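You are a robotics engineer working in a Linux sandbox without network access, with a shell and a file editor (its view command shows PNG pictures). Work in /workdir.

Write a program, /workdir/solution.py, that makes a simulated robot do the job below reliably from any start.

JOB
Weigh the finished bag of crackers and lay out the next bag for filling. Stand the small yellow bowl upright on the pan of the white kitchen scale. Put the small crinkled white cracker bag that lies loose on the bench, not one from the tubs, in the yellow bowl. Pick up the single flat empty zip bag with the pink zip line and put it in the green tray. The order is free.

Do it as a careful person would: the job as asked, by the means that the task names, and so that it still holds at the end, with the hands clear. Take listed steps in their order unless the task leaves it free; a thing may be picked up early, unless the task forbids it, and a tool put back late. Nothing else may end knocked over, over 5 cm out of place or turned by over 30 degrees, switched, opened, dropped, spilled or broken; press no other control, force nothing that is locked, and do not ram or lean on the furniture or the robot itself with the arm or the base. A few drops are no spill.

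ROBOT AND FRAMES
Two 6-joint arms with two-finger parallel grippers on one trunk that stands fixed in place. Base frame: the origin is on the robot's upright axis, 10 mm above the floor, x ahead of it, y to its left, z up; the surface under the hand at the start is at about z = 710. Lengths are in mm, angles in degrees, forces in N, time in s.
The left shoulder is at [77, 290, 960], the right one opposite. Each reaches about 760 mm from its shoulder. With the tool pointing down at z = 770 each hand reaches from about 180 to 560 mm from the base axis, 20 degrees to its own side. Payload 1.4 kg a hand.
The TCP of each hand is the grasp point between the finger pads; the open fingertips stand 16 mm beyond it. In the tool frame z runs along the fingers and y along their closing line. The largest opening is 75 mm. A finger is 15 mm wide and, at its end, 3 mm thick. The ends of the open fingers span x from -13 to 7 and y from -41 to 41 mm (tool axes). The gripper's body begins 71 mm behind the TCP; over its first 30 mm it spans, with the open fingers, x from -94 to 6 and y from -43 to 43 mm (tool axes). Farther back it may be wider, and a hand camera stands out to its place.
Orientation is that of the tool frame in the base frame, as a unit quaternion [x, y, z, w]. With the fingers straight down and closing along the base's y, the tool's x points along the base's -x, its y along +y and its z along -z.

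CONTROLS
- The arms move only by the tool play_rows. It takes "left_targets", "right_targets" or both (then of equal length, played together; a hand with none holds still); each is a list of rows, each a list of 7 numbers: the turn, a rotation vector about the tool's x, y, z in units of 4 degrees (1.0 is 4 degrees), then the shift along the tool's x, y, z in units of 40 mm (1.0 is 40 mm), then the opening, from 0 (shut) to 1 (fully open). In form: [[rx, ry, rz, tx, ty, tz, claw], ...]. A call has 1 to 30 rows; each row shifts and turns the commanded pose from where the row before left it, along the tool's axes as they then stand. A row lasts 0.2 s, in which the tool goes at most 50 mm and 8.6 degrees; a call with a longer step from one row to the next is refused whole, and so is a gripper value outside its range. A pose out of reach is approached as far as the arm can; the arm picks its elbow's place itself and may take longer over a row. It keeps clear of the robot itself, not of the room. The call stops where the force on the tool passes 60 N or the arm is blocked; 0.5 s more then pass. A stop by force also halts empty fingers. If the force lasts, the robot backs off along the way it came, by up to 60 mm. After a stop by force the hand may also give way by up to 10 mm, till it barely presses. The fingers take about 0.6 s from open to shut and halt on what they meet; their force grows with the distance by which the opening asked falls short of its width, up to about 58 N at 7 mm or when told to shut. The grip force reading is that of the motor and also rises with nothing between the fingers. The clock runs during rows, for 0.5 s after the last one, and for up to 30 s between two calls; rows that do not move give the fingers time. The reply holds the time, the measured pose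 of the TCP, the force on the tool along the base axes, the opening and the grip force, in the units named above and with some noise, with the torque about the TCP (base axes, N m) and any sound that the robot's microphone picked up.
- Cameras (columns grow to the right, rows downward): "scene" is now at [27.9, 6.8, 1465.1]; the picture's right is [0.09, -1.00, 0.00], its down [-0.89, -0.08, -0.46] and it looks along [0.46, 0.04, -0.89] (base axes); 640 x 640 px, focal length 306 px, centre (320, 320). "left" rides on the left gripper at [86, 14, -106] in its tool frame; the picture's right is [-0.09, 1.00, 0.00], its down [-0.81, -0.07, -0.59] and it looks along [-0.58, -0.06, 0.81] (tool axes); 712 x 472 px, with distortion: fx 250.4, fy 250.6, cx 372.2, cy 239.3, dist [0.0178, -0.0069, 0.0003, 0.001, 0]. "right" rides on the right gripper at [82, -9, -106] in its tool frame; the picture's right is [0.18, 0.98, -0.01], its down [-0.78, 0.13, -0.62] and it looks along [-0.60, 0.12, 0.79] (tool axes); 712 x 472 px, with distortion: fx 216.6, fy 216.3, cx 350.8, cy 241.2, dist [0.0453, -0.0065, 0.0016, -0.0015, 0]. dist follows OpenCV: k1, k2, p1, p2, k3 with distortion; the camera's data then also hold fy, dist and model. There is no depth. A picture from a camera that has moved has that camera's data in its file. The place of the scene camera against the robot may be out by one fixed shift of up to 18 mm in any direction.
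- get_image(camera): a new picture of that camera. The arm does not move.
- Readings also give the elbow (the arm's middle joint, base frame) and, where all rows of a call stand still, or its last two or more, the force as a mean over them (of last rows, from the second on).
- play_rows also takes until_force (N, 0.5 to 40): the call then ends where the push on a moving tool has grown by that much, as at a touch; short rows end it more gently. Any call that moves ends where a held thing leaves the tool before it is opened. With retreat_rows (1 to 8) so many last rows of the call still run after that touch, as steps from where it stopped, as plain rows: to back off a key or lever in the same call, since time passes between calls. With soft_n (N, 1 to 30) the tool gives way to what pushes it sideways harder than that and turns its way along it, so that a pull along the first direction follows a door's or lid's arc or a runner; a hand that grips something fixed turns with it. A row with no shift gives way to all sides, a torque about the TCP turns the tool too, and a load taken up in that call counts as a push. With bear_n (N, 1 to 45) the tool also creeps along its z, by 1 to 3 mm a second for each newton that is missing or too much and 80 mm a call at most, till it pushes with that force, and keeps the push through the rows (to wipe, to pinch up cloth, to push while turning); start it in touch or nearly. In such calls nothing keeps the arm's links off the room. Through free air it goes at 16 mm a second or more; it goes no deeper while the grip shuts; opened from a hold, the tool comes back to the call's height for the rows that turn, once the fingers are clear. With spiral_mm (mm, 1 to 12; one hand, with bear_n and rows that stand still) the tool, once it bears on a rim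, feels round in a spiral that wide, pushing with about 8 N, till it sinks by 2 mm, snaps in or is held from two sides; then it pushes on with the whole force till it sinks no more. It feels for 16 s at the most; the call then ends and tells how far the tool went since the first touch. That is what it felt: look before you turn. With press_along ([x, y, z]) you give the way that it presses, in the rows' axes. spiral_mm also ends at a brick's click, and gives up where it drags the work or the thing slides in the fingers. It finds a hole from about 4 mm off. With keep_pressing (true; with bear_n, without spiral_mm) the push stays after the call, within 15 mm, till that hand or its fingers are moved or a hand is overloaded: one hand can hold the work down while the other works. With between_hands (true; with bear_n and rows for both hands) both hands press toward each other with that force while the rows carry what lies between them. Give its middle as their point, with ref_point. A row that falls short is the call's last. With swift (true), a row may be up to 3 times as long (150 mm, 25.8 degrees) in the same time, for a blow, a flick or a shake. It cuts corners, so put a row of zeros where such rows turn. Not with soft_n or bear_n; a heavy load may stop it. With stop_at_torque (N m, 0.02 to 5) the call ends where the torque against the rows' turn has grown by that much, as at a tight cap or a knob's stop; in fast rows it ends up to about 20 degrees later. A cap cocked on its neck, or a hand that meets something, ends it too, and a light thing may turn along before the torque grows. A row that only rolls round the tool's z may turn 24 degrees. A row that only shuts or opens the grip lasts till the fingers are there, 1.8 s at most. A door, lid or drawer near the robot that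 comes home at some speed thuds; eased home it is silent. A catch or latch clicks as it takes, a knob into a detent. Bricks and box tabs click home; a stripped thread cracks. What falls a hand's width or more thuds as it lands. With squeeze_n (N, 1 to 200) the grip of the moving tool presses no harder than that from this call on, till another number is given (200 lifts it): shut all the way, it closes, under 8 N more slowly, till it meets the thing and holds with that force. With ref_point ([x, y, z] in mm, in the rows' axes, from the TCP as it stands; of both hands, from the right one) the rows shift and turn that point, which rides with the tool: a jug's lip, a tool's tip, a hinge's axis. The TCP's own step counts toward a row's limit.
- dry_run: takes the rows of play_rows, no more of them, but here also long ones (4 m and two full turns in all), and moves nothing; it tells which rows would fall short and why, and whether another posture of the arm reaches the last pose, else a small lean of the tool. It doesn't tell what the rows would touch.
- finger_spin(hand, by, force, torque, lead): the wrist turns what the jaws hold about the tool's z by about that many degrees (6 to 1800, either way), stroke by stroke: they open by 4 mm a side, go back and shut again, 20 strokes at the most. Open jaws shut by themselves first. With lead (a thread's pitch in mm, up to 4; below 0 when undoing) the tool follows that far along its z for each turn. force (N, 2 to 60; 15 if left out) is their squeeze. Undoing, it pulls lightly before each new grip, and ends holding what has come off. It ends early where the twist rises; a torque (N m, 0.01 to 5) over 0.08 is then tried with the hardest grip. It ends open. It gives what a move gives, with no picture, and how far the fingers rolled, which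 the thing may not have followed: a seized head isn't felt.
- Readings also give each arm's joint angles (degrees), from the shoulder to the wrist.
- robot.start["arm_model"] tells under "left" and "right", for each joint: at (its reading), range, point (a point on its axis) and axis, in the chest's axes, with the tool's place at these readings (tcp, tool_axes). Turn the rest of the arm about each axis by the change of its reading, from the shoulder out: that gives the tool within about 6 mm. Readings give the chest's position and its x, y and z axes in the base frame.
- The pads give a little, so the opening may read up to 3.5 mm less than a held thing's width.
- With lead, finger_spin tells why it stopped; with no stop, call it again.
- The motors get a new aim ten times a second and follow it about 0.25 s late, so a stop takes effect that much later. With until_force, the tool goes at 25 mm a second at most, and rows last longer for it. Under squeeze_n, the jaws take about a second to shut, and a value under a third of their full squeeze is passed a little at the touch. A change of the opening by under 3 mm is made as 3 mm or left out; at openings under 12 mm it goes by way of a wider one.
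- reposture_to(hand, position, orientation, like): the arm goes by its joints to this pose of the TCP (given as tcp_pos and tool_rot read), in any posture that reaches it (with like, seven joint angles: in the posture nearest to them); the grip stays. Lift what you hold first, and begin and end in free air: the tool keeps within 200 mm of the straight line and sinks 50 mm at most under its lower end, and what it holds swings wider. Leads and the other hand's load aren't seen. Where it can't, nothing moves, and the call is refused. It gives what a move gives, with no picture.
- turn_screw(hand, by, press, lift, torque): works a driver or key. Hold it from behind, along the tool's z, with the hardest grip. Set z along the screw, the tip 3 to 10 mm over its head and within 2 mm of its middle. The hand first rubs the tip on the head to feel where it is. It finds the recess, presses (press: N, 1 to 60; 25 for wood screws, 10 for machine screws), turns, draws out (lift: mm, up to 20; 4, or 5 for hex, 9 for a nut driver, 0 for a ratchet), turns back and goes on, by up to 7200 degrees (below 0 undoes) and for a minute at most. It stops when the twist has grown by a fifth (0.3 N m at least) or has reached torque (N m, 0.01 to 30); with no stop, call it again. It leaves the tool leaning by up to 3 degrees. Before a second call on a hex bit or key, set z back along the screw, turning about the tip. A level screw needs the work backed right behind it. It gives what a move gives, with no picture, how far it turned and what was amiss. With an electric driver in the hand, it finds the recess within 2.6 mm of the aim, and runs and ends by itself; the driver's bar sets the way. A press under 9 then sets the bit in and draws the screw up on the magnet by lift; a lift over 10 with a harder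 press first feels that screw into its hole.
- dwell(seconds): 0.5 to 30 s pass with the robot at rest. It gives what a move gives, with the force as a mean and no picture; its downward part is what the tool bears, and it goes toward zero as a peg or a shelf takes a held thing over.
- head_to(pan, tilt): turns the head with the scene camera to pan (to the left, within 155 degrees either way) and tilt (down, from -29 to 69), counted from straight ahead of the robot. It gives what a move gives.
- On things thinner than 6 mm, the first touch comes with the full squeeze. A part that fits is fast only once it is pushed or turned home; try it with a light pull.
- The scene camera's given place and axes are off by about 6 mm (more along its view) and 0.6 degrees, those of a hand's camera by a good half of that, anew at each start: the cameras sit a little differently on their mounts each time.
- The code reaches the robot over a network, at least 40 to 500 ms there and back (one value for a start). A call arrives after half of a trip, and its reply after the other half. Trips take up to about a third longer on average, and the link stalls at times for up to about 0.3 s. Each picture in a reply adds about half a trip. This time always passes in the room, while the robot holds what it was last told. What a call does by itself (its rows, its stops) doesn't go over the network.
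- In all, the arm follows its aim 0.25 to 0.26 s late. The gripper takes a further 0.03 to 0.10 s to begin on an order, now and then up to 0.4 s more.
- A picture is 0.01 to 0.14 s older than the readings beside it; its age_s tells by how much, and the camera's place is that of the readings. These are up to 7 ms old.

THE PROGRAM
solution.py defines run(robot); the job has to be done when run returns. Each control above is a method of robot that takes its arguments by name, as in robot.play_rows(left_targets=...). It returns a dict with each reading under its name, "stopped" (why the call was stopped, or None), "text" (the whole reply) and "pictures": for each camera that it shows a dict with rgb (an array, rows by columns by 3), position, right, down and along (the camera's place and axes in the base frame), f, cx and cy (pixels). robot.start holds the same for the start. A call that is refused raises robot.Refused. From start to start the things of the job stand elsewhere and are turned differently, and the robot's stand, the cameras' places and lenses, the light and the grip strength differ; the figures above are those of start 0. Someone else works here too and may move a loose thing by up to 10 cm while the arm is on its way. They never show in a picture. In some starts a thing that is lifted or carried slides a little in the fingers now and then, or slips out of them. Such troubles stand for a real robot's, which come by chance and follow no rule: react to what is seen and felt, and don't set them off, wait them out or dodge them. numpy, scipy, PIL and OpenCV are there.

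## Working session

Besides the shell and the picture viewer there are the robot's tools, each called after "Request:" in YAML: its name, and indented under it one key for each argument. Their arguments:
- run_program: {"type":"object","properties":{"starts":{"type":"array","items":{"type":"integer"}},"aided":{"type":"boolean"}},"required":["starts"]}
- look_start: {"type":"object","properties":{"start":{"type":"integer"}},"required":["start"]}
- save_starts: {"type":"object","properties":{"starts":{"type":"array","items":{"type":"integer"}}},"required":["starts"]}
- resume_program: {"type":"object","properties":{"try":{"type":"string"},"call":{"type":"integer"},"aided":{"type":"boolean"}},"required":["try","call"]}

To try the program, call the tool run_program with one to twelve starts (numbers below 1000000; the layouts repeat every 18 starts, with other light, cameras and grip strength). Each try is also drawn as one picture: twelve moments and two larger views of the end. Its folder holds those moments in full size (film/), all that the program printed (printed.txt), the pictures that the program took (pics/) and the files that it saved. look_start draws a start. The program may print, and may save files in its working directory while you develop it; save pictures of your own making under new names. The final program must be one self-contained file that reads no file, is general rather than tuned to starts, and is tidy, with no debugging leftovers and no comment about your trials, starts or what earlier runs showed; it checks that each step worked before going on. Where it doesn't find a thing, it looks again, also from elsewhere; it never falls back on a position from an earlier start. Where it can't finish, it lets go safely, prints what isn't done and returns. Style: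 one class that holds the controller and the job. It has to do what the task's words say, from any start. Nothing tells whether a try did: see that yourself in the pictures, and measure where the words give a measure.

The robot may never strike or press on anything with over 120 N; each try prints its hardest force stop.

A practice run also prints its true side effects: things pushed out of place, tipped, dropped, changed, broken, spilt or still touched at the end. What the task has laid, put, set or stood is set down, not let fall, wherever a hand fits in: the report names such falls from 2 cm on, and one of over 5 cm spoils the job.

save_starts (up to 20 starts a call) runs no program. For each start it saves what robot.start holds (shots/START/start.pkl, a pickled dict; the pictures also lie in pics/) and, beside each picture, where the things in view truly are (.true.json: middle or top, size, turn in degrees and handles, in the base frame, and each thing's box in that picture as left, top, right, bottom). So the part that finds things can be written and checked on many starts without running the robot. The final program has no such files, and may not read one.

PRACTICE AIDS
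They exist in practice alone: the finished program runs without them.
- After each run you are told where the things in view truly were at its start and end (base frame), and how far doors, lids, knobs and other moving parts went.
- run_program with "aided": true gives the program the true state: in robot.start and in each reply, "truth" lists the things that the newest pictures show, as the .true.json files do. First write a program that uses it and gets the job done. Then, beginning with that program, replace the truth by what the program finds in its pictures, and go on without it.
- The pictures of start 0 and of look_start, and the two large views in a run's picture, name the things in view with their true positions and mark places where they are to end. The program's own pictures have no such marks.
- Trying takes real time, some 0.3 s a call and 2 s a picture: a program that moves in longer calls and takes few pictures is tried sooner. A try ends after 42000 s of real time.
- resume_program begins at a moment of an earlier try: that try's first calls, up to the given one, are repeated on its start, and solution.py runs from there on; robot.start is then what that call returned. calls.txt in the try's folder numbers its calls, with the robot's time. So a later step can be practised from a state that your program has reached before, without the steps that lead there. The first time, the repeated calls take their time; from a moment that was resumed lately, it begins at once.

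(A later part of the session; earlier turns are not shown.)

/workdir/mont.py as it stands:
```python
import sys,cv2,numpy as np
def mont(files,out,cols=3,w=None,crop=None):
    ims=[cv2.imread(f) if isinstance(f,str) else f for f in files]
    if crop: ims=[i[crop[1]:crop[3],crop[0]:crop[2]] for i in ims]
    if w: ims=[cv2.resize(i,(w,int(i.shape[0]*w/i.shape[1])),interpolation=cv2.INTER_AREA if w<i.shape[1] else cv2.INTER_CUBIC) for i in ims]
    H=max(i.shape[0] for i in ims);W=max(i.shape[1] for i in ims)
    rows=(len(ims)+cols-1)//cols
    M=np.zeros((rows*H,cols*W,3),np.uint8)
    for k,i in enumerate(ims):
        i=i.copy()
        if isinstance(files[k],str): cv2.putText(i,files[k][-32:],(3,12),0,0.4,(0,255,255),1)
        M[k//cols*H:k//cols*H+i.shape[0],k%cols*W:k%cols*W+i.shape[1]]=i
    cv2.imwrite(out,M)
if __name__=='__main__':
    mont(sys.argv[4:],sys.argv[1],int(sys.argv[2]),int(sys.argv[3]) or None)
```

View /workdir/tmp/a.png

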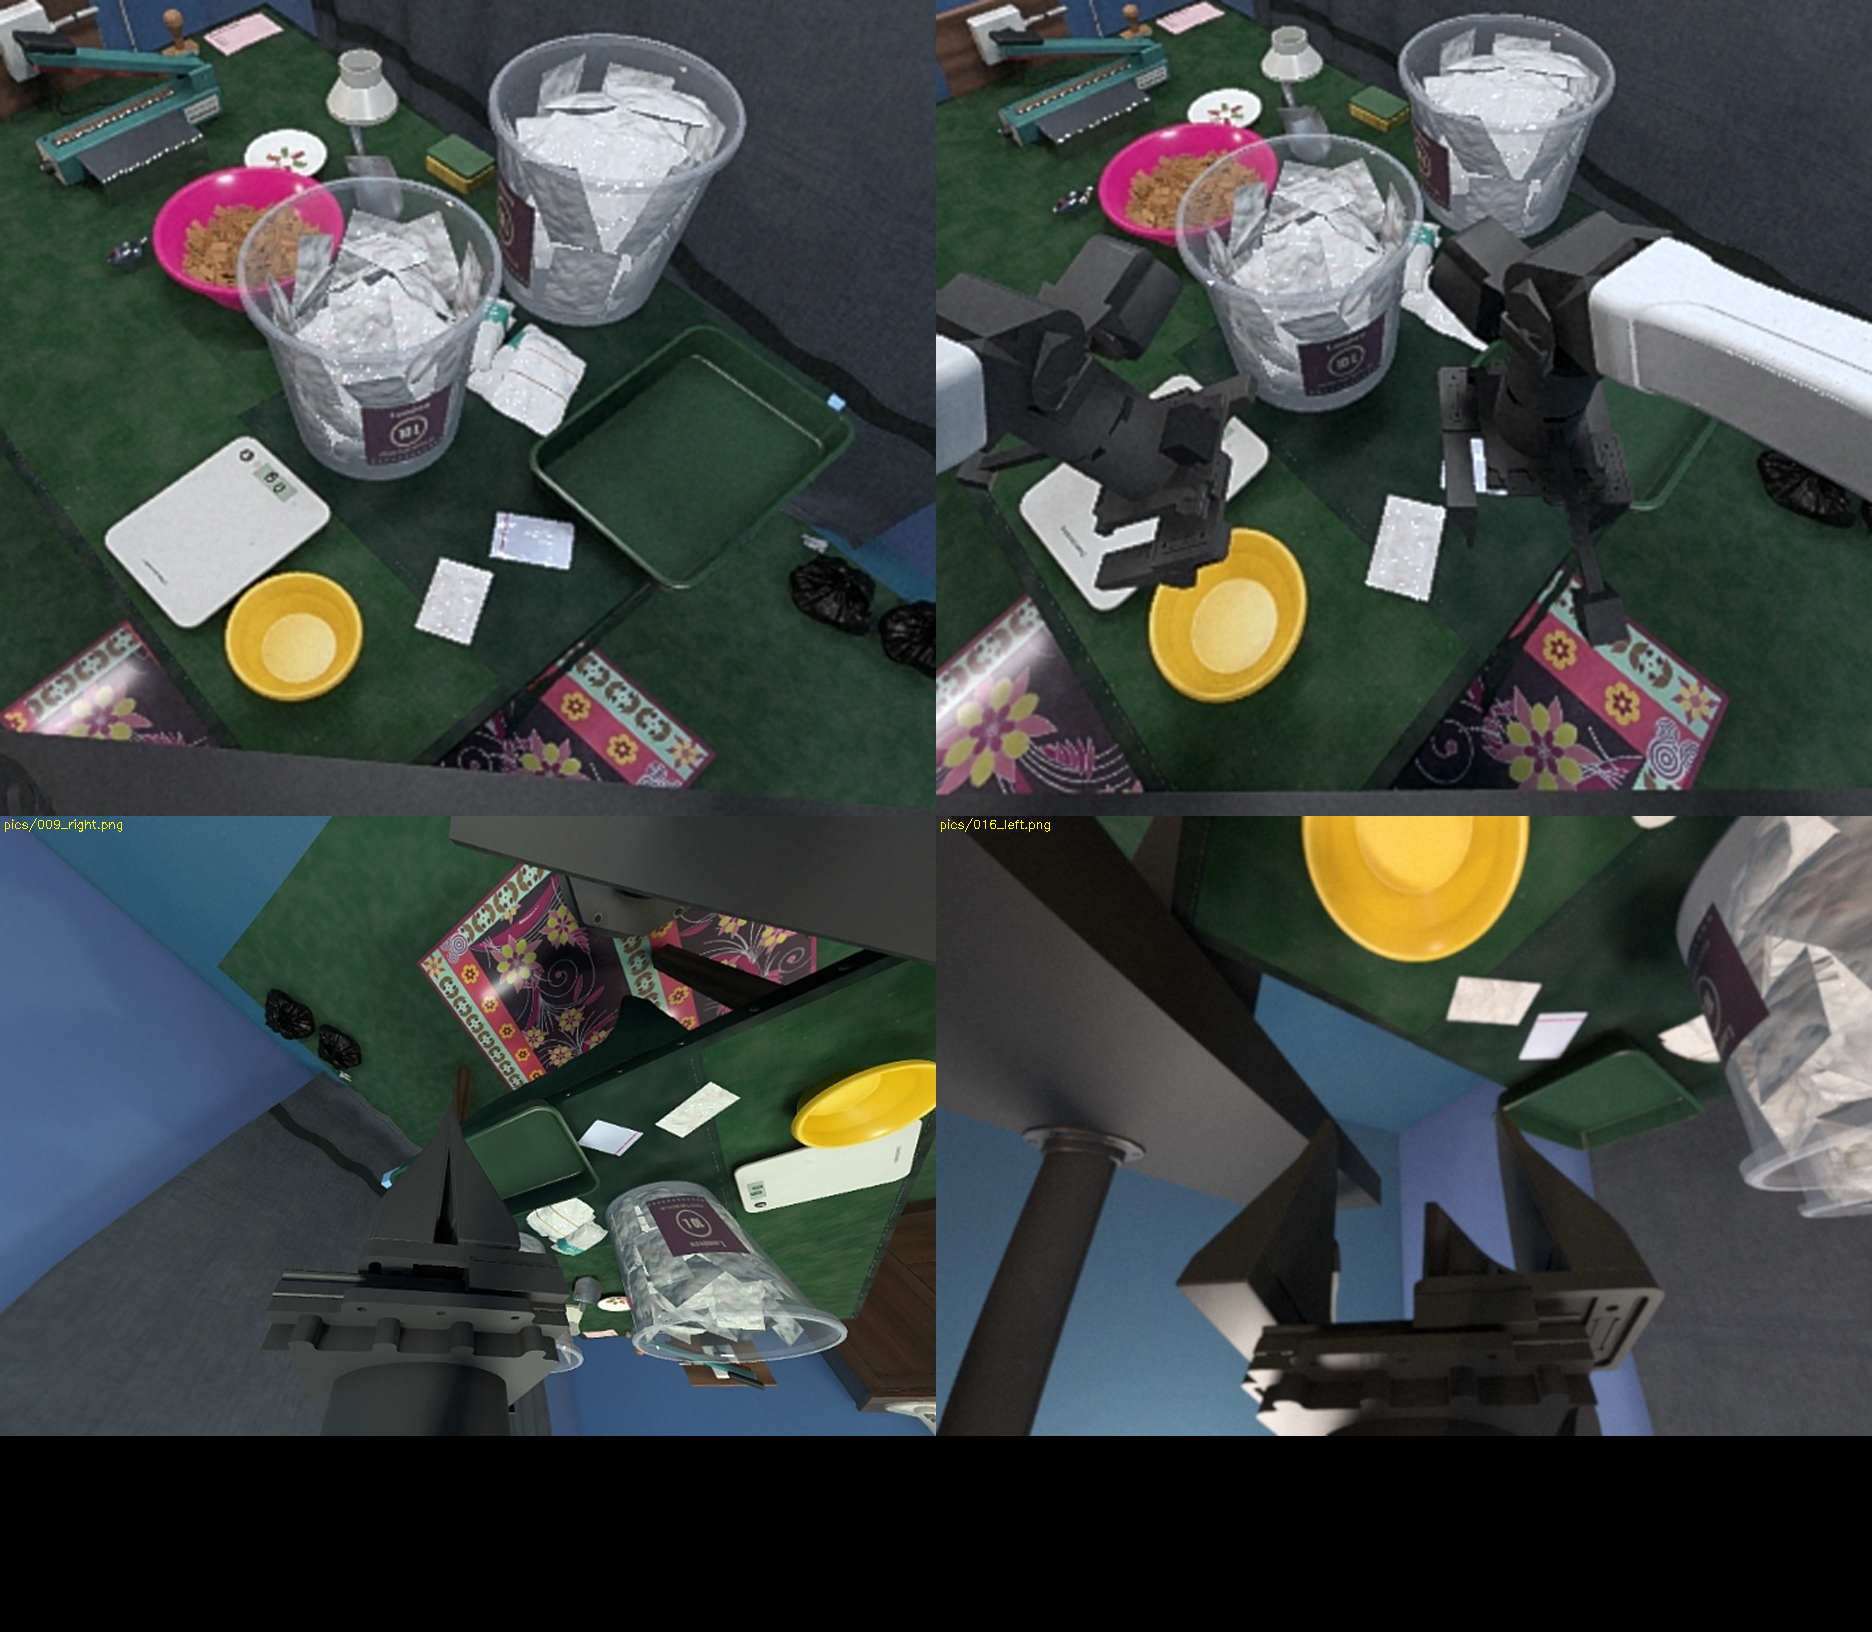

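View /workdir/runs/003_start0/film.png

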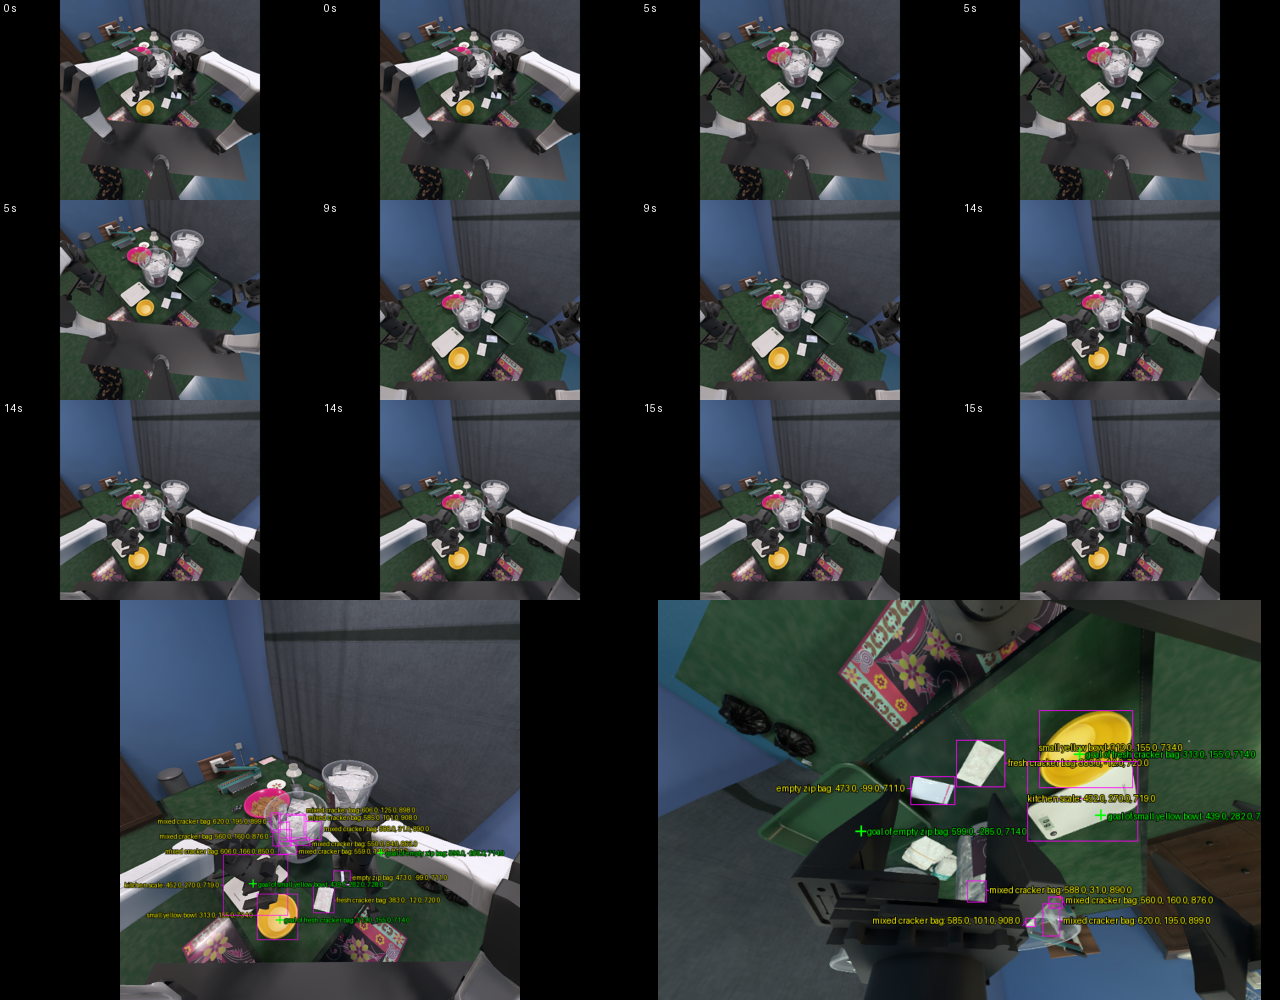

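```bash
cd /workdir; mkdir -p dev; cat > dev/lib.py <<'E'
import numpy as np, pickle, time, cv2
from scipy.spatial.transform import Rotation as Rot
DOWN=Rot.from_quat([0,1,0,0])
def ori(yaw=0,pitch=0,roll=0):
    "yaw about base z; pitch>0: fingers lean to -x tool (outward); roll about tool x"
    return Rot.from_euler('z',yaw,degrees=True)*DOWN*Rot.from_euler('y',-pitch,degrees=True)*Rot.from_euler('x',roll,degrees=True)
def rows_n(p0,R0,p1,R1,claw,n):
    rv=(R0.inv()*R1).as_rotvec()/n
    R=R0;out=[]
    for i in range(n):
        out.append([*(np.degrees(rv)/4),*(R.inv().apply((p1-p0)/n)/40),claw])
        R=R*Rot.from_rotvec(rv)
    return [[float(v) for v in r] for r in out]
class Cam:
    def __init__(s,p):
        s.rgb=p.get('rgb'); s.pos=np.array(p['position'],float)
        s.R=np.array([p['right'],p['down'],p['along']],float).T
        s.K=np.array([[p['f'],0,p['cx']-.5],[0,p.get('fy',p['f']),p['cy']-.5],[0,0,1.]])
        s.d=np.array(p.get('dist',np.zeros(5)),float)
    def proj(s,X):
        c=(np.atleast_2d(X)-s.pos)@s.R
        x=c[:,0]/c[:,2];y=c[:,1]/c[:,2];r=x*x+y*y;k1,k2,p1,p2,k3=s.d
        g=1+k1*r+k2*r*r+k3*r**3
        return np.c_[(x*g+2*p1*x*y+p2*(r+2*x*x))*s.K[0,0]+s.K[0,2],(y*g+p1*(r+2*y*y)+2*p2*x*y)*s.K[1,1]+s.K[1,2]]
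    def rays(s,uv):
        n=cv2.undistortPoints(np.array(uv,float).reshape(-1,1,2),s.K,s.d).reshape(-1,2)
        return np.c_[n,np.ones(len(n))]@s.R.T
    def onz(s,uv,z):
        r=s.rays(uv); return s.pos+r*((z-s.pos[2])/r[:,2])[:,None]
class Dev:
    def __init__(s,robot):
        s.robot=robot; s.r=robot.start; s.log=[]
        s.P={h:np.array(s.r[h+'_tcp_pos']) for h in('left','right')}
        s.R={h:Rot.from_quat(s.r[h+'_tool_rot']) for h in s.P}
        s.claw={h:min(1.,s.r[h+'_finger_gap']/75) for h in s.P}
        s.truth={}; s.tr(s.r)
    def tr(s,r):
        for o in r.get('truth',[]): s.truth[o['name']]=o
    def pos(s,h): return np.array(s.r[h+'_tcp_pos'])
    def rot(s,h): return Rot.from_quat(s.r[h+'_tool_rot'])
    def move(s,step=30,ang=6,claw={},hold=0,opt={},**T):
        n=1
        for h,(p,R) in T.items():
            n=max(n,np.linalg.norm(np.array(p)-s.P[h])/step,np.degrees((s.R[h].inv()*R).magnitude())/ang)
        n=int(np.ceil(n)); s.claw.update(claw)
        rows={h:rows_n(s.P[h],s.R[h],np.array(p,float),R,s.claw[h],n)+[[0,0,0,0,0,0,s.claw[h]]]*hold for h,(p,R) in T.items()}
        for i in range(0,n+hold,30):
            s.r=s.robot.play_rows(**{h+'_targets':v[i:i+30] for h,v in rows.items()},**opt); s.tr(s.r)
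            if s.r['stopped']: break
        for h,(p,R) in T.items():
            s.P[h]=np.array(p,float); s.R[h]=R
            s.say(h)
            if s.r['stopped']: s.P[h]=s.pos(h); s.R[h]=s.rot(h)
    def say(s,h):
        r=s.r
        print(r['time'],h,'cmd',s.P[h].round(1),'err',(s.pos(h)-s.P[h]).round(1),np.degrees((s.rot(h)*s.R[h].inv()).as_rotvec()).round(1),'F',r[h+'_wrist_force'],r.get(h+'_mean force',''),'gap',r[h+'_finger_gap'],r[h+'_grasp_force'],r['stopped'] or '')
    def pic(s,c,tag=''):
        r=s.robot.get_image(camera=c); s.tr(r)
        s.log.append(dict(cam=c,tag=tag,pic=r['pictures'][c],read={k:v for k,v in s.r.items() if k not in('pictures','truth','text')},truth=dict(s.truth),cmd=(dict(s.P),{h:v.as_quat() for h,v in s.R.items()})))
        return Cam(r['pictures'][c])
    def save(s):
        pickle.dump(dict(log=s.log,model=s.robot.start.get('arm_model'),truth=s.truth),open('log.pkl','wb'))
E
cat > dev/e1.py <<'E'
def run(robot):
    d=Dev(robot)
    d.move(left=([270,400,1000],ori()),right=([270,-400,1000],ori()),hold=2)
    d.pic('scene','park')
    T=d.truth
    z=T['small yellow bowl']['foot_top_z'][0]
    b=np.array(T['small yellow bowl']['centre'][:2]); c=np.array(T['fresh cracker bag']['centre'][:2]); zp=np.array(T['empty zip bag']['centre'][:2]); pan=np.array(T['kitchen scale pan']['top'][:2]); tr=np.array(T['green tray']['top'][:2])
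    for p,R in [([300,150,z+220],ori(-20,0)),([*(b+[0,50]),z+150],ori(0,0,-20)),([*(b+[0,50]),z+100],ori(0,0,-20)),([*(b+[0,50]),z+150],ori(0,0,-20)),([*(pan+[-40,40]),z+130],ori(-30,20)),([*(pan+[-40,40]),z+130],ori(-80,0,-20)),([330,100,z+200],ori(-50,10)),([*(c+[-40,20]),z+120],ori(-45,20)),([300,150,z+220],ori(-20,0))]:
        d.move(left=(p,R),hold=2); d.pic('left')
    d.move(left=([270,400,1000],ori()))
    for p,R in [([330,-100,z+220],ori(20,0)),([*(c+[-30,-10]),z+150],ori(30,15)),([*(c+[-30,-10]),z+70],ori(30,15)),([*(c+[-30,-10]),z+150],ori(30,15)),([*(zp+[-20,-10]),z+70],ori(20,25)),([*(zp+[-40,-10]),z+120],ori(80,0,20)),([*(tr+[-120,0]),z+170],ori(10,25)),([330,-100,z+220],ori(20,0))]:
        d.move(right=(p,R),hold=2); d.pic('right')
    d.save()
E
cat > dev/e2.py <<'E'
def run(robot):
    d=Dev(robot)
    d.move(left=([300,250,1080],ori(-90,40)),right=([330,-200,950],ori(20)),hold=2)
    d.pic('left');d.pic('scene')
    for i in range(4): d.move(right=(d.P['right']+[1,0,0],d.R['right']),hold=2)
    for i in range(4): d.move(right=(d.P['right']+[-2,0,0],d.R['right']),hold=2)
    for i in range(4): d.move(right=(d.P['right']+[0,0,-2],d.R['right']),hold=2)
    for i in range(3): d.move(right=(d.P['right'],d.R['right']),hold=10)
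    d.move(right=([300,-100,950],ori(40)),left=([200,130,1030],ori(-60,50)),hold=2)
    d.pic('left')
    d.move(right=([300,-100,950],ori(120)),hold=2)
    d.pic('left');d.pic('scene')
    d.move(right=([330,0,1130],ori(90,0)*Rot.from_euler('y',-90,degrees=True)*Rot.from_euler('z',-90,degrees=True)),left=([270,400,1000],ori()),hold=2)
    d.pic('scene')
    d.save()
E
cat dev/lib.py dev/e2.py > solution.py
```

```text
(no output)
```

Request:
run_program:
  starts: [0]
  aided: true

```text
start 0: the program ran to its end; ended at 38 s after 25 calls; force stops 0; side effects: none; picture: runs/004_start0/film.png
truly, at the start (base frame, mm): small yellow bowl middle [313.0, 155.0, 734.0], turned 42.0 degrees; kitchen scale pan top [439.0, 282.0, 728.0], turned 49.0 degrees; fresh cracker bag middle [383.0, -12.0, 720.0], turned -104.0 degrees; weighing bowl top [313.0, 155.0, 714.0], turned 42.0 degrees; empty zip bag middle [473.0, -99.0, 711.0], its own corners [[437.0, -142.0, 711.0], [499.0, -149.0, 711.0], [509.0, -58.0, 711.0], [448.0, -51.0, 711.0]], 100% lying open; green tray top [599.0, -285.0, 714.0], turned 136.0 degrees; mixed cracker bag middle [550.0, 84.0, 863.0], turned -85.0 degrees; mixed cracker bag middle [560.0, 160.0, 876.0], turned -121.0 degrees; mixed cracker bag middle [585.0, 101.0, 908.0], turned 110.0 degrees; mixed cracker bag middle [559.0, 142.0, 811.0], turned -128.0 degrees; mixed cracker bag middle [588.0, 31.0, 890.0], turned 16.0 degrees; mixed cracker bag middle [606.0, 125.0, 898.0], turned -135.0 degrees; kitchen scale middle [452.0, 270.0, 719.0], turned 49.0 degrees; mixed cracker bag middle [620.0, 195.0, 899.0], turned -154.0 degrees; mixed cracker bag middle [598.0, 12.0, 851.0], turned 154.0 degrees;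 mixed cracker bag middle [628.0, 75.0, 897.0], turned -41.0 degrees
truly, at the end (base frame, mm): small yellow bowl middle [313.0, 155.0, 734.0], turned 42.0 degrees; kitchen scale pan top [439.0, 282.0, 728.0], turned 49.0 degrees; fresh cracker bag middle [383.0, -12.0, 720.0], turned -104.0 degrees; weighing bowl top [313.0, 155.0, 714.0], turned 42.0 degrees; empty zip bag middle [473.0, -99.0, 711.0], its own corners [[437.0, -142.0, 711.0], [499.0, -149.0, 711.0], [509.0, -58.0, 711.0], [448.0, -51.0, 711.0]], 100% lying open; green tray top [599.0, -285.0, 714.0], turned 136.0 degrees; kitchen scale middle [452.0, 270.0, 719.0], turned 49.0 degrees; mixed cracker bag middle [585.0, 101.0, 908.0], turned 110.0 degrees; mixed cracker bag middle [588.0, 31.0, 890.0], turned 16.0 degrees; mixed cracker bag middle [550.0, 84.0, 863.0], turned -85.0 degrees; mixed cracker bag middle [560.0, 160.0, 876.0], turned -121.0 degrees; mixed cracker bag middle [606.0, 125.0, 898.0], turned -135.0 degrees; mixed cracker bag middle [628.0, 75.0, 897.0], turned -41.0 degrees; mixed cracker bag middle [598.0, 12.0, 851.0], turned 154.0 degrees; mixed cracker bag middle [615.0, 92.0, 859.0], turned -156.0 degrees; mixed cracker bag middle [617.0, 123.0, 879.0], turned 108.0 degrees
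5.1 right cmd [ 331. -200.  950.] err [-2.9 11.7  2. ] [-0.4  0.8 -2.4] F [2.2, 2.0, 0.5] [1.55, 1.38, 0.65] gap 74.9 0.0 
6.3 right cmd [ 332. -200.  950.] err [-3.6 11.5  2.1] [-0.4  0.8 -2.4] F [-0.3, 0.0, -0.6] [-1.45, 0.24, -1.37] gap 74.9 0.0 
7.6 right cmd [ 333. -200.  950.] err [-4.3 11.1  2.1] [-0.4  0.8 -2.4] F [-0.3, 0.6, -1.0] [0.04, 0.82, 0.05] gap 74.9 0.0 
8.8 right cmd [ 334. -200.  950.] err [-4.6 11.3  2.4] [-0.4  0.5 -2.2] F [1.4, 0.9, 0.1] [-1.26, 0.06, -0.57] gap 74.9 0.0 
10.0 right cmd [ 332. -200.  950.] err [-2.8 11.5  2.3] [-0.3  0.5 -2.2] F [2.7, 0.7, 1.5] [3.02, 1.14, 0.58] gap 74.9 0.1 
11.2 right cmd [ 330. -200.  950.] err [-2.3 11.1  1.9] [-0.3  0.6 -2.2] F [2.4, 0.8, 1.5] [3.16, 0.89, 0.31] gap 74.9 0.1 
12.4 right cmd [ 328. -200.  950.] err [-1.3 11.3  2.5] [-0.3  0.5 -2.2] F [4.5, 0.7, 1.0] [4.28, 1.12, 1.18] gap 74.9 0.1 
13.6 right cmd [ 326. -200.  950.] err [-1.7 10.4  2.1] [-0.3  0.6 -2.2] F [3.3, 0.8, 1.2] [4.73, 1.06, 0.63] gap 74.9 0.1 
14.8 right cmd [ 326. -200.  948.] err [-2.4 10.3  1.9] [-0.3  0.6 -2.2] F [3.5, 0.4, 1.1] [3.93, 0.55, 1.31] gap 74.9 0.1 
16.0 right cmd [ 326. -200.  946.] err [-1.7 10.5  2.3] [-0.3  0.5 -2.2] F [2.2, 0.0, 0.3] [3.4, 0.82, 1.49] gap 74.9 0.0 
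17.2 right cmd [ 326. -200.  944.] err [-1.2 10.7  3.7] [-0.2  0.3 -2.2] F [3.1, -0.4, 1.2] [2.52, 0.17, 1.27] gap 74.9 0.1 
18.4 right cmd [ 326. -200.  942.] err [-1.8 10.7  3.3] [-0.3  0.4 -2.2] F [2.6, 0.3, 0.8] [3.42, 0.4, 1.31] gap 74.9 0.1 
21.2 right cmd [ 326. -200.  942.] err [-1.8 10.7  3.3] [-0.3  0.4 -2.2] F [3.3, 0.7, 1.5] [2.74, 0.2, 0.89] gap 74.9 0.2 
24.0 right cmd [ 326. -200.  942.] err [-1.8 10.7  3.3] [-0.3  0.4 -2.2] F [2.9, 0.2, 1.2] [2.79, 0.35, 1.06] gap 74.9 0.0 
26.8 right cmd [ 326. -200.  942.] err [-1.8 10.7  3.3] [-0.3  0.4 -2.2] F [1.8, 0.3, 1.0] [2.77, 0.29, 0.95] gap 74.9 0.1 
29.0 right cmd [ 300. -100.  950.] err [ 1.2 10.4  4.6] [ 0.1 -0.1 -2.7] F [-0.6, -1.2, -0.8] [-2.41, -2.94, -1.38] gap 74.9 0.0 
29.0 left cmd [ 200.  130. 1030.] err [ 23.8 -31.7 -21.2] [ 3.9  4.  11.3] F [0.9, 0.3, 0.4] [0.69, -0.02, 1.13] gap 74.9 0.1 
33.0 right cmd [ 300. -100.  950.] err [ 2.5 11.   1. ] [-0.3  0.4 -2.9] F [1.3, 0.7, 0.1] [0.91, 0.44, -0.42] gap 74.9 0.1 
37.9 right cmd [ 330.    0. 1130.] err [ 5.8 11.4  6.7] [ 0.3 -0.3 -2.6] F [0.0, 2.0, 2.0] [-0.63, 0.86, 2.4] gap 74.9 0.1 
37.9 left cmd [ 270.  400. 1000.] err [-34.3 -22.3  -6. ] [ 3.6  4.  11.3] F [-2.3, -1.3, -2.5] [-3.36, -0.91, -2.76] gap 74.9 0.1
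```

```bash
cd /workdir/runs/004_start0; head -4 printed.txt; ls pics/*.png; cat > /workdir/dev/kin.py <<'E'
from lib import *
def fk(model,q,chest=np.array([0,0,960.])):
    "returns list of 4x4 motions for each joint (from model config), and tool pose"
    T=np.eye(4); Ts=[]
    for i in range(7):
        a=np.array(model['axis'][i]);p=np.array(model['point'][i])+chest
        M=np.eye(4); M[:3,:3]=Rot.from_rotvec(a*np.radians(q[i]-model['at'][i])).as_matrix(); M[:3,3]=p-M[:3,:3]@p
        T=T@M; Ts.append(T)
    pts=[(Ts[i]@np.r_[np.array(model['point'][i])+chest,1])[:3] for i in range(7)]
    ax=[Ts[i][:3,:3]@np.array(model['axis'][i]) for i in range(7)]
    return np.array(pts),np.array(ax),(T@np.r_[np.array(model['tcp'])+chest,1])[:3],T[:3,:3]@np.array(model['tool_axes']).T
E
python3 - <<'E'
import sys; sys.path[:0]=['/workdir','/workdir/dev']
from mont import *; from kin import *
L=pickle.load(open('log.pkl','rb')); ims=[]
for e in L['log']:
    c=Cam(e['pic']); im=cv2.resize((255*(c.rgb[:,:,::-1]/255)**.55).astype(np.uint8),None,fx=2,fy=2,interpolation=cv2.INTER_CUBIC)
    pts,ax,p,R=fk(L['model']['right'],e['read']['right_joint angles'])
    print(p.round(1),e['read']['right_tcp_pos'])
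    uv=c.proj(np.r_[pts[4:],[p],[p+R@[82,-9,-106]]])*2
    for u in uv: cv2.circle(im,tuple(u.astype(int)),4,(0,0,255),-1)
    m=uv.mean(0).astype(int); x0=max(0,m[0]-320);y0=max(0,m[1]-320)
    ims.append(im[y0:y0+640,x0:x0+640])
mont(ims,'/workdir/tmp/a.png',3)
E
```

```text
3.6 left cmd [ 300.  250. 1080.] err [  0.7 -15.3 -20.4] [ 4.7  4.1 11.7] F [-2.9, -1.1, -2.2]  gap 74.9 0.1 
3.6 right cmd [ 330. -200.  950.] err [-2.3 11.8  2.4] [-0.4  0.9 -2.4] F [3.5, 1.2, 1.9]  gap 74.9 0.0 
5.1 right cmd [ 331. -200.  950.] err [-2.9 11.7  2. ] [-0.4  0.8 -2.4] F [2.2, 2.0, 0.5] [1.55, 1.38, 0.65] gap 74.9 0.0 
6.3 right cmd [ 332. -200.  950.] err [-3.6 11.5  2.1] [-0.4  0.8 -2.4] F [-0.3, 0.0, -0.6] [-1.45, 0.24, -1.37] gap 74.9 0.0 
pics/000_left.png
pics/000_right.png
pics/000_scene.png
pics/002_left.png
pics/003_scene.png
pics/024_left.png
pics/027_left.png
pics/028_scene.png
pics/030_scene.png
[ 327.7 -188.1  952.5] [327.7, -188.2, 952.4]
[ 327.7 -188.1  952.5] [327.7, -188.2, 952.4]
[301.2 -89.5 954.8] [301.2, -89.6, 954.6]
[302.3 -89.1 950.7] [302.5, -89.0, 951.0]
[302.3 -89.1 950.7] [302.5, -89.0, 951.0]
[ 335.8   11.6 1136.8] [335.8, 11.4, 1136.7]
```

View /workdir/tmp/a.png

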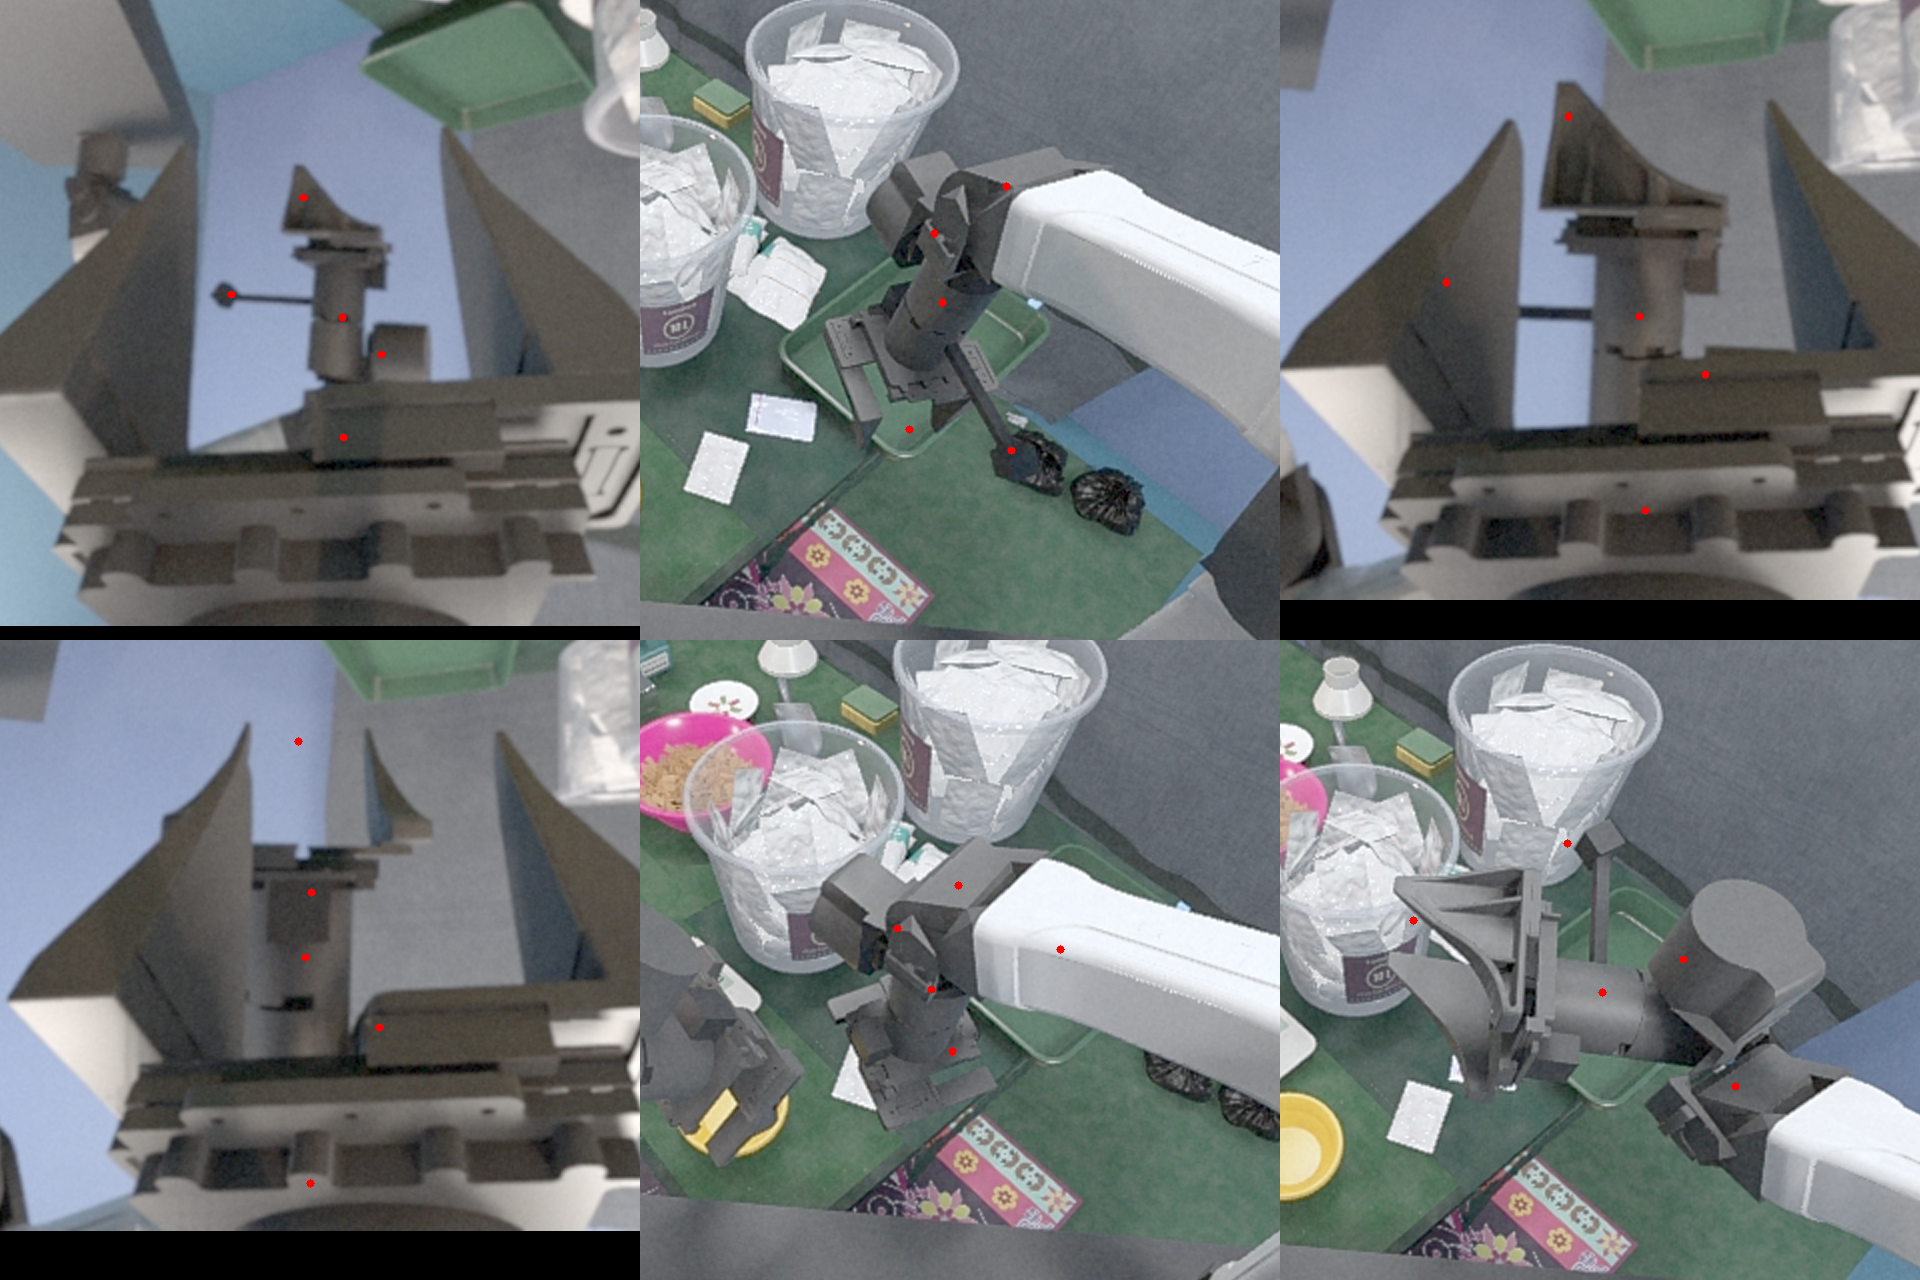

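```bash
cd /workdir; sed -i 's/^        print(r\[.time.\],h/        if s.verbose: print(r["time"],h/; s/^class Dev:/class Dev:\n    verbose=True/' dev/lib.py; sed -i 's/d=Dev(robot)/d=Dev(robot); d.verbose=False/' dev/e1.py; cat dev/lib.py dev/e1.py > solution.py
```

```text
(no output)
```

Request:
run_program:
  starts: [0,1,4,7]
  aided: true

```text
start 0: the program ran to its end; ended at 48 s after 37 calls; force stops 0; side effects: none; picture: runs/005_start0/film.png
truly, at the start (base frame, mm): small yellow bowl middle [313.0, 155.0, 734.0], turned 42.0 degrees; kitchen scale pan top [439.0, 282.0, 728.0], turned 49.0 degrees; fresh cracker bag middle [383.0, -12.0, 720.0], turned -104.0 degrees; weighing bowl top [313.0, 155.0, 714.0], turned 42.0 degrees; empty zip bag middle [473.0, -99.0, 711.0], its own corners [[437.0, -142.0, 711.0], [499.0, -149.0, 711.0], [509.0, -58.0, 711.0], [448.0, -51.0, 711.0]], 100% lying open; green tray top [599.0, -285.0, 714.0], turned 136.0 degrees; mixed cracker bag middle [550.0, 84.0, 863.0], turned -85.0 degrees; mixed cracker bag middle [560.0, 160.0, 876.0], turned -121.0 degrees; mixed cracker bag middle [585.0, 101.0, 908.0], turned 110.0 degrees; mixed cracker bag middle [559.0, 142.0, 811.0], turned -128.0 degrees; mixed cracker bag middle [588.0, 31.0, 890.0], turned 16.0 degrees; mixed cracker bag middle [606.0, 125.0, 898.0], turned -135.0 degrees; kitchen scale middle [452.0, 270.0, 719.0], turned 49.0 degrees; mixed cracker bag middle [620.0, 195.0, 899.0], turned -154.0 degrees; mixed cracker bag middle [598.0, 12.0, 851.0], turned 154.0 degrees; mixed cracker bag middle [628.0, 75.0, 897.0], turned -41.0 degrees
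truly, at the end (base frame, mm): small yellow bowl middle [313.0, 155.0, 734.0], turned 42.0 degrees; kitchen scale pan top [439.0, 282.0, 728.0], turned 49.0 degrees; fresh cracker bag middle [383.0, -12.0, 720.0], turned -104.0 degrees; weighing bowl top [313.0, 155.0, 714.0], turned 42.0 degrees; empty zip bag middle [473.0, -99.0, 711.0], its own corners [[437.0, -142.0, 711.0], [499.0, -149.0, 711.0], [509.0, -58.0, 711.0], [448.0, -51.0, 711.0]], 100% lying open; green tray top [599.0, -285.0, 714.0], turned 136.0 degrees; mixed cracker bag middle [588.0, 31.0, 890.0], turned 16.0 degrees; mixed cracker bag middle [550.0, 84.0, 863.0], turned -85.0 degrees; mixed cracker bag middle [598.0, 12.0, 851.0], turned 154.0 degrees; mixed cracker bag middle [557.0, 71.0, 813.0], turned -68.0 degrees; hanging edge of the table cloth middle [446.0, -247.0, 653.0], its own corners [[289.0, -95.0, 491.0], [612.0, -410.0, 665.0], [613.0, -410.0, 690.0], [280.0, -83.0, 690.0]], 37% lying open; mixed cracker bag middle [585.0, 101.0, 908.0], turned 110.0 degrees; mixed cracker bag middle [576.0, 41.0, 759.0], turned -47.0 degrees; mixed cracker bag middle [628.0, 75.0, 897.0], turned -41.0 degrees; mixed cracker bag middle [620.0, 55.0, 825.0], turned 38.0 degrees; mixed cracker bag middle [560.0, 160.0, 876.0], turned -121.0 degrees
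truly, parts that move: kitchen scale tare button slides from 0 (shut) to 2 (open) mm: -0 at the start, -0 to -0 on the way, -0 at the end

start 1: the program crashed; ended at 3 s after 2 calls; force stops 0; side effects: none; picture: runs/005_start1/film.png
truly, at the start (base frame, mm): small yellow bowl middle [333.0, 134.0, 745.0], turned -81.0 degrees; kitchen scale pan top [484.0, 245.0, 739.0], turned 38.0 degrees; fresh cracker bag middle [426.0, -34.0, 731.0], turned 12.0 degrees; weighing bowl top [333.0, 134.0, 725.0], turned -81.0 degrees; empty zip bag middle [471.0, -140.0, 722.0], its own corners [[431.0, -180.0, 722.0], [491.0, -193.0, 722.0], [510.0, -103.0, 722.0], [450.0, -90.0, 722.0]], 100% lying open; green tray top [583.0, -327.0, 725.0], turned -49.0 degrees; mixed cracker bag middle [576.0, 110.0, 887.0], turned -125.0 degrees; mixed cracker bag middle [561.0, 35.0, 874.0], turned -89.0 degrees; kitchen scale middle [495.0, 231.0, 730.0], turned 38.0 degrees; mixed cracker bag middle [574.0, 93.0, 822.0], turned -132.0 degrees; mixed cracker bag middle [597.0, 50.0, 919.0], turned 106.0 degrees; mixed cracker bag middle [620.0, 72.0, 910.0], turned -139.0 degrees; mixed cracker bag middle [622.0, 113.0, 861.0], turned -127.0 degrees; mixed cracker bag middle [639.0, 140.0, 910.0], turned -158.0 degrees; mixed cracker bag middle [628.0, 142.0, 853.0], turned -171.0 degrees; mixed cracker bag middle [595.0, -21.0, 902.0], turned 12.0 degrees
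truly, at the end (base frame, mm): small yellow bowl middle [333.0, 134.0, 745.0], turned -81.0 degrees; kitchen scale pan top [484.0, 245.0, 739.0], turned 38.0 degrees; fresh cracker bag middle [426.0, -34.0, 731.0], turned 12.0 degrees; weighing bowl top [333.0, 134.0, 725.0], turned -81.0 degrees; empty zip bag middle [471.0, -140.0, 722.0], its own corners [[431.0, -180.0, 722.0], [491.0, -193.0, 722.0], [510.0, -103.0, 722.0], [450.0, -90.0, 722.0]], 100% lying open; green tray top [583.0, -327.0, 725.0], turned -49.0 degrees; kitchen scale middle [495.0, 231.0, 730.0], turned 38.0 degrees; hanging edge of the table cloth middle [435.0, -287.0, 664.0], its own corners [[289.0, -125.0, 502.0], [588.0, -462.0, 676.0], [589.0, -462.0, 702.0], [280.0, -113.0, 702.0]], 37% lying open; green tray middle [583.0, -327.0, 744.0], turned -49.0 degrees; mixed cracker bag middle [576.0, 110.0, 887.0], turned -125.0 degrees
Traceback (most recent call last):
  File "solution.py", line 70, in run
    b=np.array(T['small yellow bowl']['centre'][:2]); c=np.array(T['fresh cracker bag']['centre'][:2]); zp=np.array(T['empty zip bag']['centre'][:2]); pan=np.array(T['kitchen scale pan']['top'][:2]); tr=np.array(T['green tray']['top'][:2])
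                                                                                                                                                                                                                    ~~~~~~~~~~~~~~~^^^^^^^
KeyError: 'top'

start 4: the program ran to its end; ended at 51 s after 37 calls; force stops 0; side effects: none; picture: runs/005_start4/film.png
truly, at the start (base frame, mm): small yellow bowl middle [320.0, 150.0, 751.0], turned 133.0 degrees; kitchen scale pan top [542.0, 313.0, 745.0], turned 33.0 degrees; fresh cracker bag middle [439.0, 14.0, 737.0], turned -25.0 degrees; weighing bowl top [320.0, 150.0, 731.0], turned 133.0 degrees; empty zip bag middle [560.0, -63.0, 728.0], its own corners [[527.0, -109.0, 728.0], [588.0, -112.0, 727.0], [593.0, -20.0, 727.0], [531.0, -17.0, 727.0]], 100% lying open; green tray top [700.0, -219.0, 731.0], turned 145.0 degrees; mixed cracker bag middle [628.0, 200.0, 892.0], turned -117.0 degrees; mixed cracker bag middle [623.0, 124.0, 880.0], turned -80.0 degrees; mixed cracker bag middle [657.0, 144.0, 924.0], turned 114.0 degrees; mixed cracker bag middle [628.0, 183.0, 828.0], turned -124.0 degrees; kitchen scale middle [552.0, 298.0, 736.0], turned 33.0 degrees; mixed cracker bag middle [677.0, 169.0, 915.0], turned -131.0 degrees; mixed cracker bag middle [632.0, 111.0, 830.0], turned -64.0 degrees; mixed cracker bag middle [673.0, 209.0, 867.0], turned -119.0 degrees; mixed cracker bag middle [665.0, 74.0, 907.0], turned 20.0 degrees; mixed cracker bag middle [686.0, 239.0, 915.0], turned -150.0 degrees
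truly, at the end (base frame, mm): small yellow bowl middle [320.0, 150.0, 751.0], turned 133.0 degrees; kitchen scale pan top [542.0, 313.0, 745.0], turned 33.0 degrees; fresh cracker bag middle [439.0, 14.0, 737.0], turned -25.0 degrees; weighing bowl top [320.0, 150.0, 731.0], turned 133.0 degrees; empty zip bag middle [560.0, -63.0, 728.0], its own corners [[527.0, -109.0, 728.0], [588.0, -112.0, 727.0], [593.0, -20.0, 727.0], [531.0, -17.0, 727.0]], 100% lying open; green tray top [700.0, -219.0, 731.0], turned 145.0 degrees; hanging edge of the table cloth middle [544.0, -213.0, 669.0], its own corners [[376.0, -73.0, 507.0], [721.0, -365.0, 681.0], [721.0, -364.0, 707.0], [366.0, -62.0, 707.0]], 37% lying open; mixed cracker bag middle [665.0, 74.0, 907.0], turned 20.0 degrees; mixed cracker bag middle [623.0, 124.0, 880.0], turned -80.0 degrees; mixed cracker bag middle [676.0, 56.0, 867.0], turned 158.0 degrees; kitchen scale middle [552.0, 298.0, 736.0], turned 33.0 degrees; mixed cracker bag middle [652.0, 83.0, 776.0], turned -43.0 degrees; mixed cracker bag middle [657.0, 144.0, 924.0], turned 114.0 degrees; mixed cracker bag middle [628.0, 200.0, 892.0], turned -117.0 degrees; mixed cracker bag middle [702.0, 120.0, 914.0], turned -37.0 degrees; mixed cracker bag middle [628.0, 183.0, 828.0], turned -124.0 degrees
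truly, parts that move: kitchen scale tare button slides from 0 (shut) to 2 (open) mm: -0 at the start, -0 to -0 on the way, -0 at the end

start 7: the program ran to its end; ended at 50 s after 37 calls; force stops 0; side effects: none; picture: runs/005_start7/film.png
truly, at the start (base frame, mm): small yellow bowl middle [379.0, 104.0, 742.0], turned -88.0 degrees; kitchen scale pan top [551.0, 192.0, 736.0], turned 28.0 degrees; fresh cracker bag middle [500.0, -50.0, 728.0], turned 65.0 degrees; weighing bowl top [379.0, 104.0, 722.0], turned -88.0 degrees; empty zip bag middle [531.0, -181.0, 719.0], its own corners [[489.0, -220.0, 719.0], [549.0, -235.0, 719.0], [572.0, -146.0, 719.0], [512.0, -131.0, 719.0]], 100% lying open; green tray top [635.0, -374.0, 722.0], turned -51.0 degrees; mixed cracker bag middle [629.0, -10.0, 871.0], turned -91.0 degrees; mixed cracker bag middle [647.0, 63.0, 884.0], turned -127.0 degrees; mixed cracker bag middle [661.0, -68.0, 899.0], turned 9.0 degrees; kitchen scale middle [560.0, 176.0, 727.0], turned 28.0 degrees; mixed cracker bag middle [666.0, 3.0, 916.0], turned 103.0 degrees; mixed cracker bag middle [668.0, -87.0, 859.0], turned 147.0 degrees; mixed cracker bag middle [645.0, 46.0, 819.0], turned -134.0 degrees; hanging edge of the table cloth middle [488.0, -327.0, 661.0], its own corners [[349.0, -158.0, 499.0], [633.0, -509.0, 673.0], [634.0, -508.0, 699.0], [342.0, -145.0, 699.0]], 37% lying open
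truly, at the end (base frame, mm): small yellow bowl middle [379.0, 104.0, 742.0], turned -88.0 degrees; kitchen scale pan top [551.0, 192.0, 736.0], turned 28.0 degrees; fresh cracker bag middle [500.0, -50.0, 728.0], turned 65.0 degrees; weighing bowl top [379.0, 104.0, 722.0], turned -88.0 degrees; empty zip bag middle [531.0, -181.0, 719.0], its own corners [[489.0, -220.0, 719.0], [549.0, -235.0, 719.0], [572.0, -146.0, 719.0], [512.0, -131.0, 719.0]], 100% lying open; green tray top [635.0, -374.0, 722.0], turned -51.0 degrees; mixed cracker bag middle [629.0, -10.0, 871.0], turned -91.0 degrees; mixed cracker bag middle [668.0, -87.0, 859.0], turned 147.0 degrees; mixed cracker bag middle [666.0, 3.0, 916.0], turned 103.0 degrees; hanging edge of the table cloth middle [488.0, -327.0, 661.0], its own corners [[349.0, -158.0, 499.0], [633.0, -509.0, 673.0], [634.0, -508.0, 699.0], [342.0, -145.0, 699.0]], 37% lying open; mixed cracker bag middle [647.0, 63.0, 884.0], turned -127.0 degrees; mixed cracker bag middle [645.0, 46.0, 819.0], turned -134.0 degrees; mixed cracker bag middle [650.0, -56.0, 767.0], turned -54.0 degrees; mixed cracker bag middle [706.0, -29.0, 905.0], turned -48.0 degrees; mixed cracker bag middle [690.0, 24.0, 907.0], turned -141.0 degrees; mixed cracker bag middle [648.0, 5.0, 752.0], turned 9.0 degrees
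truly, parts that move: kitchen scale tare button slides from 0 (shut) to 2 (open) mm: -0 at the start, -0 to -0 on the way, -0 at the end
```

```bash
cd /workdir; sed -i "s/for o in r.get('truth',\[\]): s.truth\[o\['name'\]\]=o/for o in r.get('truth',[]): s.truth[o['name']+(' body' if o['name']=='green tray' and 'centre' in o else '')]=o/" dev/lib.py; python3 - <<'E'
import sys; sys.path[:0]=['/workdir','/workdir/dev']
from mont import *; from kin import *
def rect(c,size,yaw,z):
    R=Rot.from_euler('z',yaw,degrees=True)
    return R.apply(np.array([[1,1,0],[1,-1,0],[-1,-1,0],[-1,1,0]])*[size[0]/2,size[1]/2,0])+[c[0],c[1],z]
def dense(P): return np.concatenate([np.linspace(P[i],P[(i+1)%len(P)],8) for i in range(len(P))])
L=pickle.load(open('runs/005_start0/log.pkl','rb')); ims=[]; T=L['truth']; print(T.keys())
for e in L['log'][1:]:
    c=Cam(e['pic']); im=c.rgb[:,:,::-1].copy()
    z=T['small yellow bowl']['foot_top_z'][0]; a=np.linspace(0,6.283,40)
    S=[np.array(T['small yellow bowl']['centre'])+np.c_[71*np.cos(a),71*np.sin(a),a*0+23]]
    for n,h in(('fresh cracker bag',10),('kitchen scale',18)): S.append(dense(rect(T[n]['centre'],T[n]['size'],T[n]['yaw'],z+h)))
    n='green tray';S.append(dense(rect(T[n]['top'],T[n]['size'],T[n]['yaw'],z+4)))
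    S.append(dense(np.array(T['empty zip bag']['corners'])))
    for P in S:
        if (((P-c.pos)@c.R)[:,2]>30).all(): cv2.polylines(im,[c.proj(P).round().astype(np.int32)],True,(0,0,255),1)
    ims.append(im)
mont([ims[i] for i in(0,2,4,5,7,9,11,13,15)],'tmp/a.png',3,620)
E
```

```text
dict_keys(['small yellow bowl', 'kitchen scale pan', 'fresh cracker bag', 'weighing bowl', 'empty zip bag', 'green tray', 'mixed cracker bag', 'kitchen scale', 'kitchen scale tare button', 'hanging edge of the table cloth', 'banded zip bag bundle'])
```

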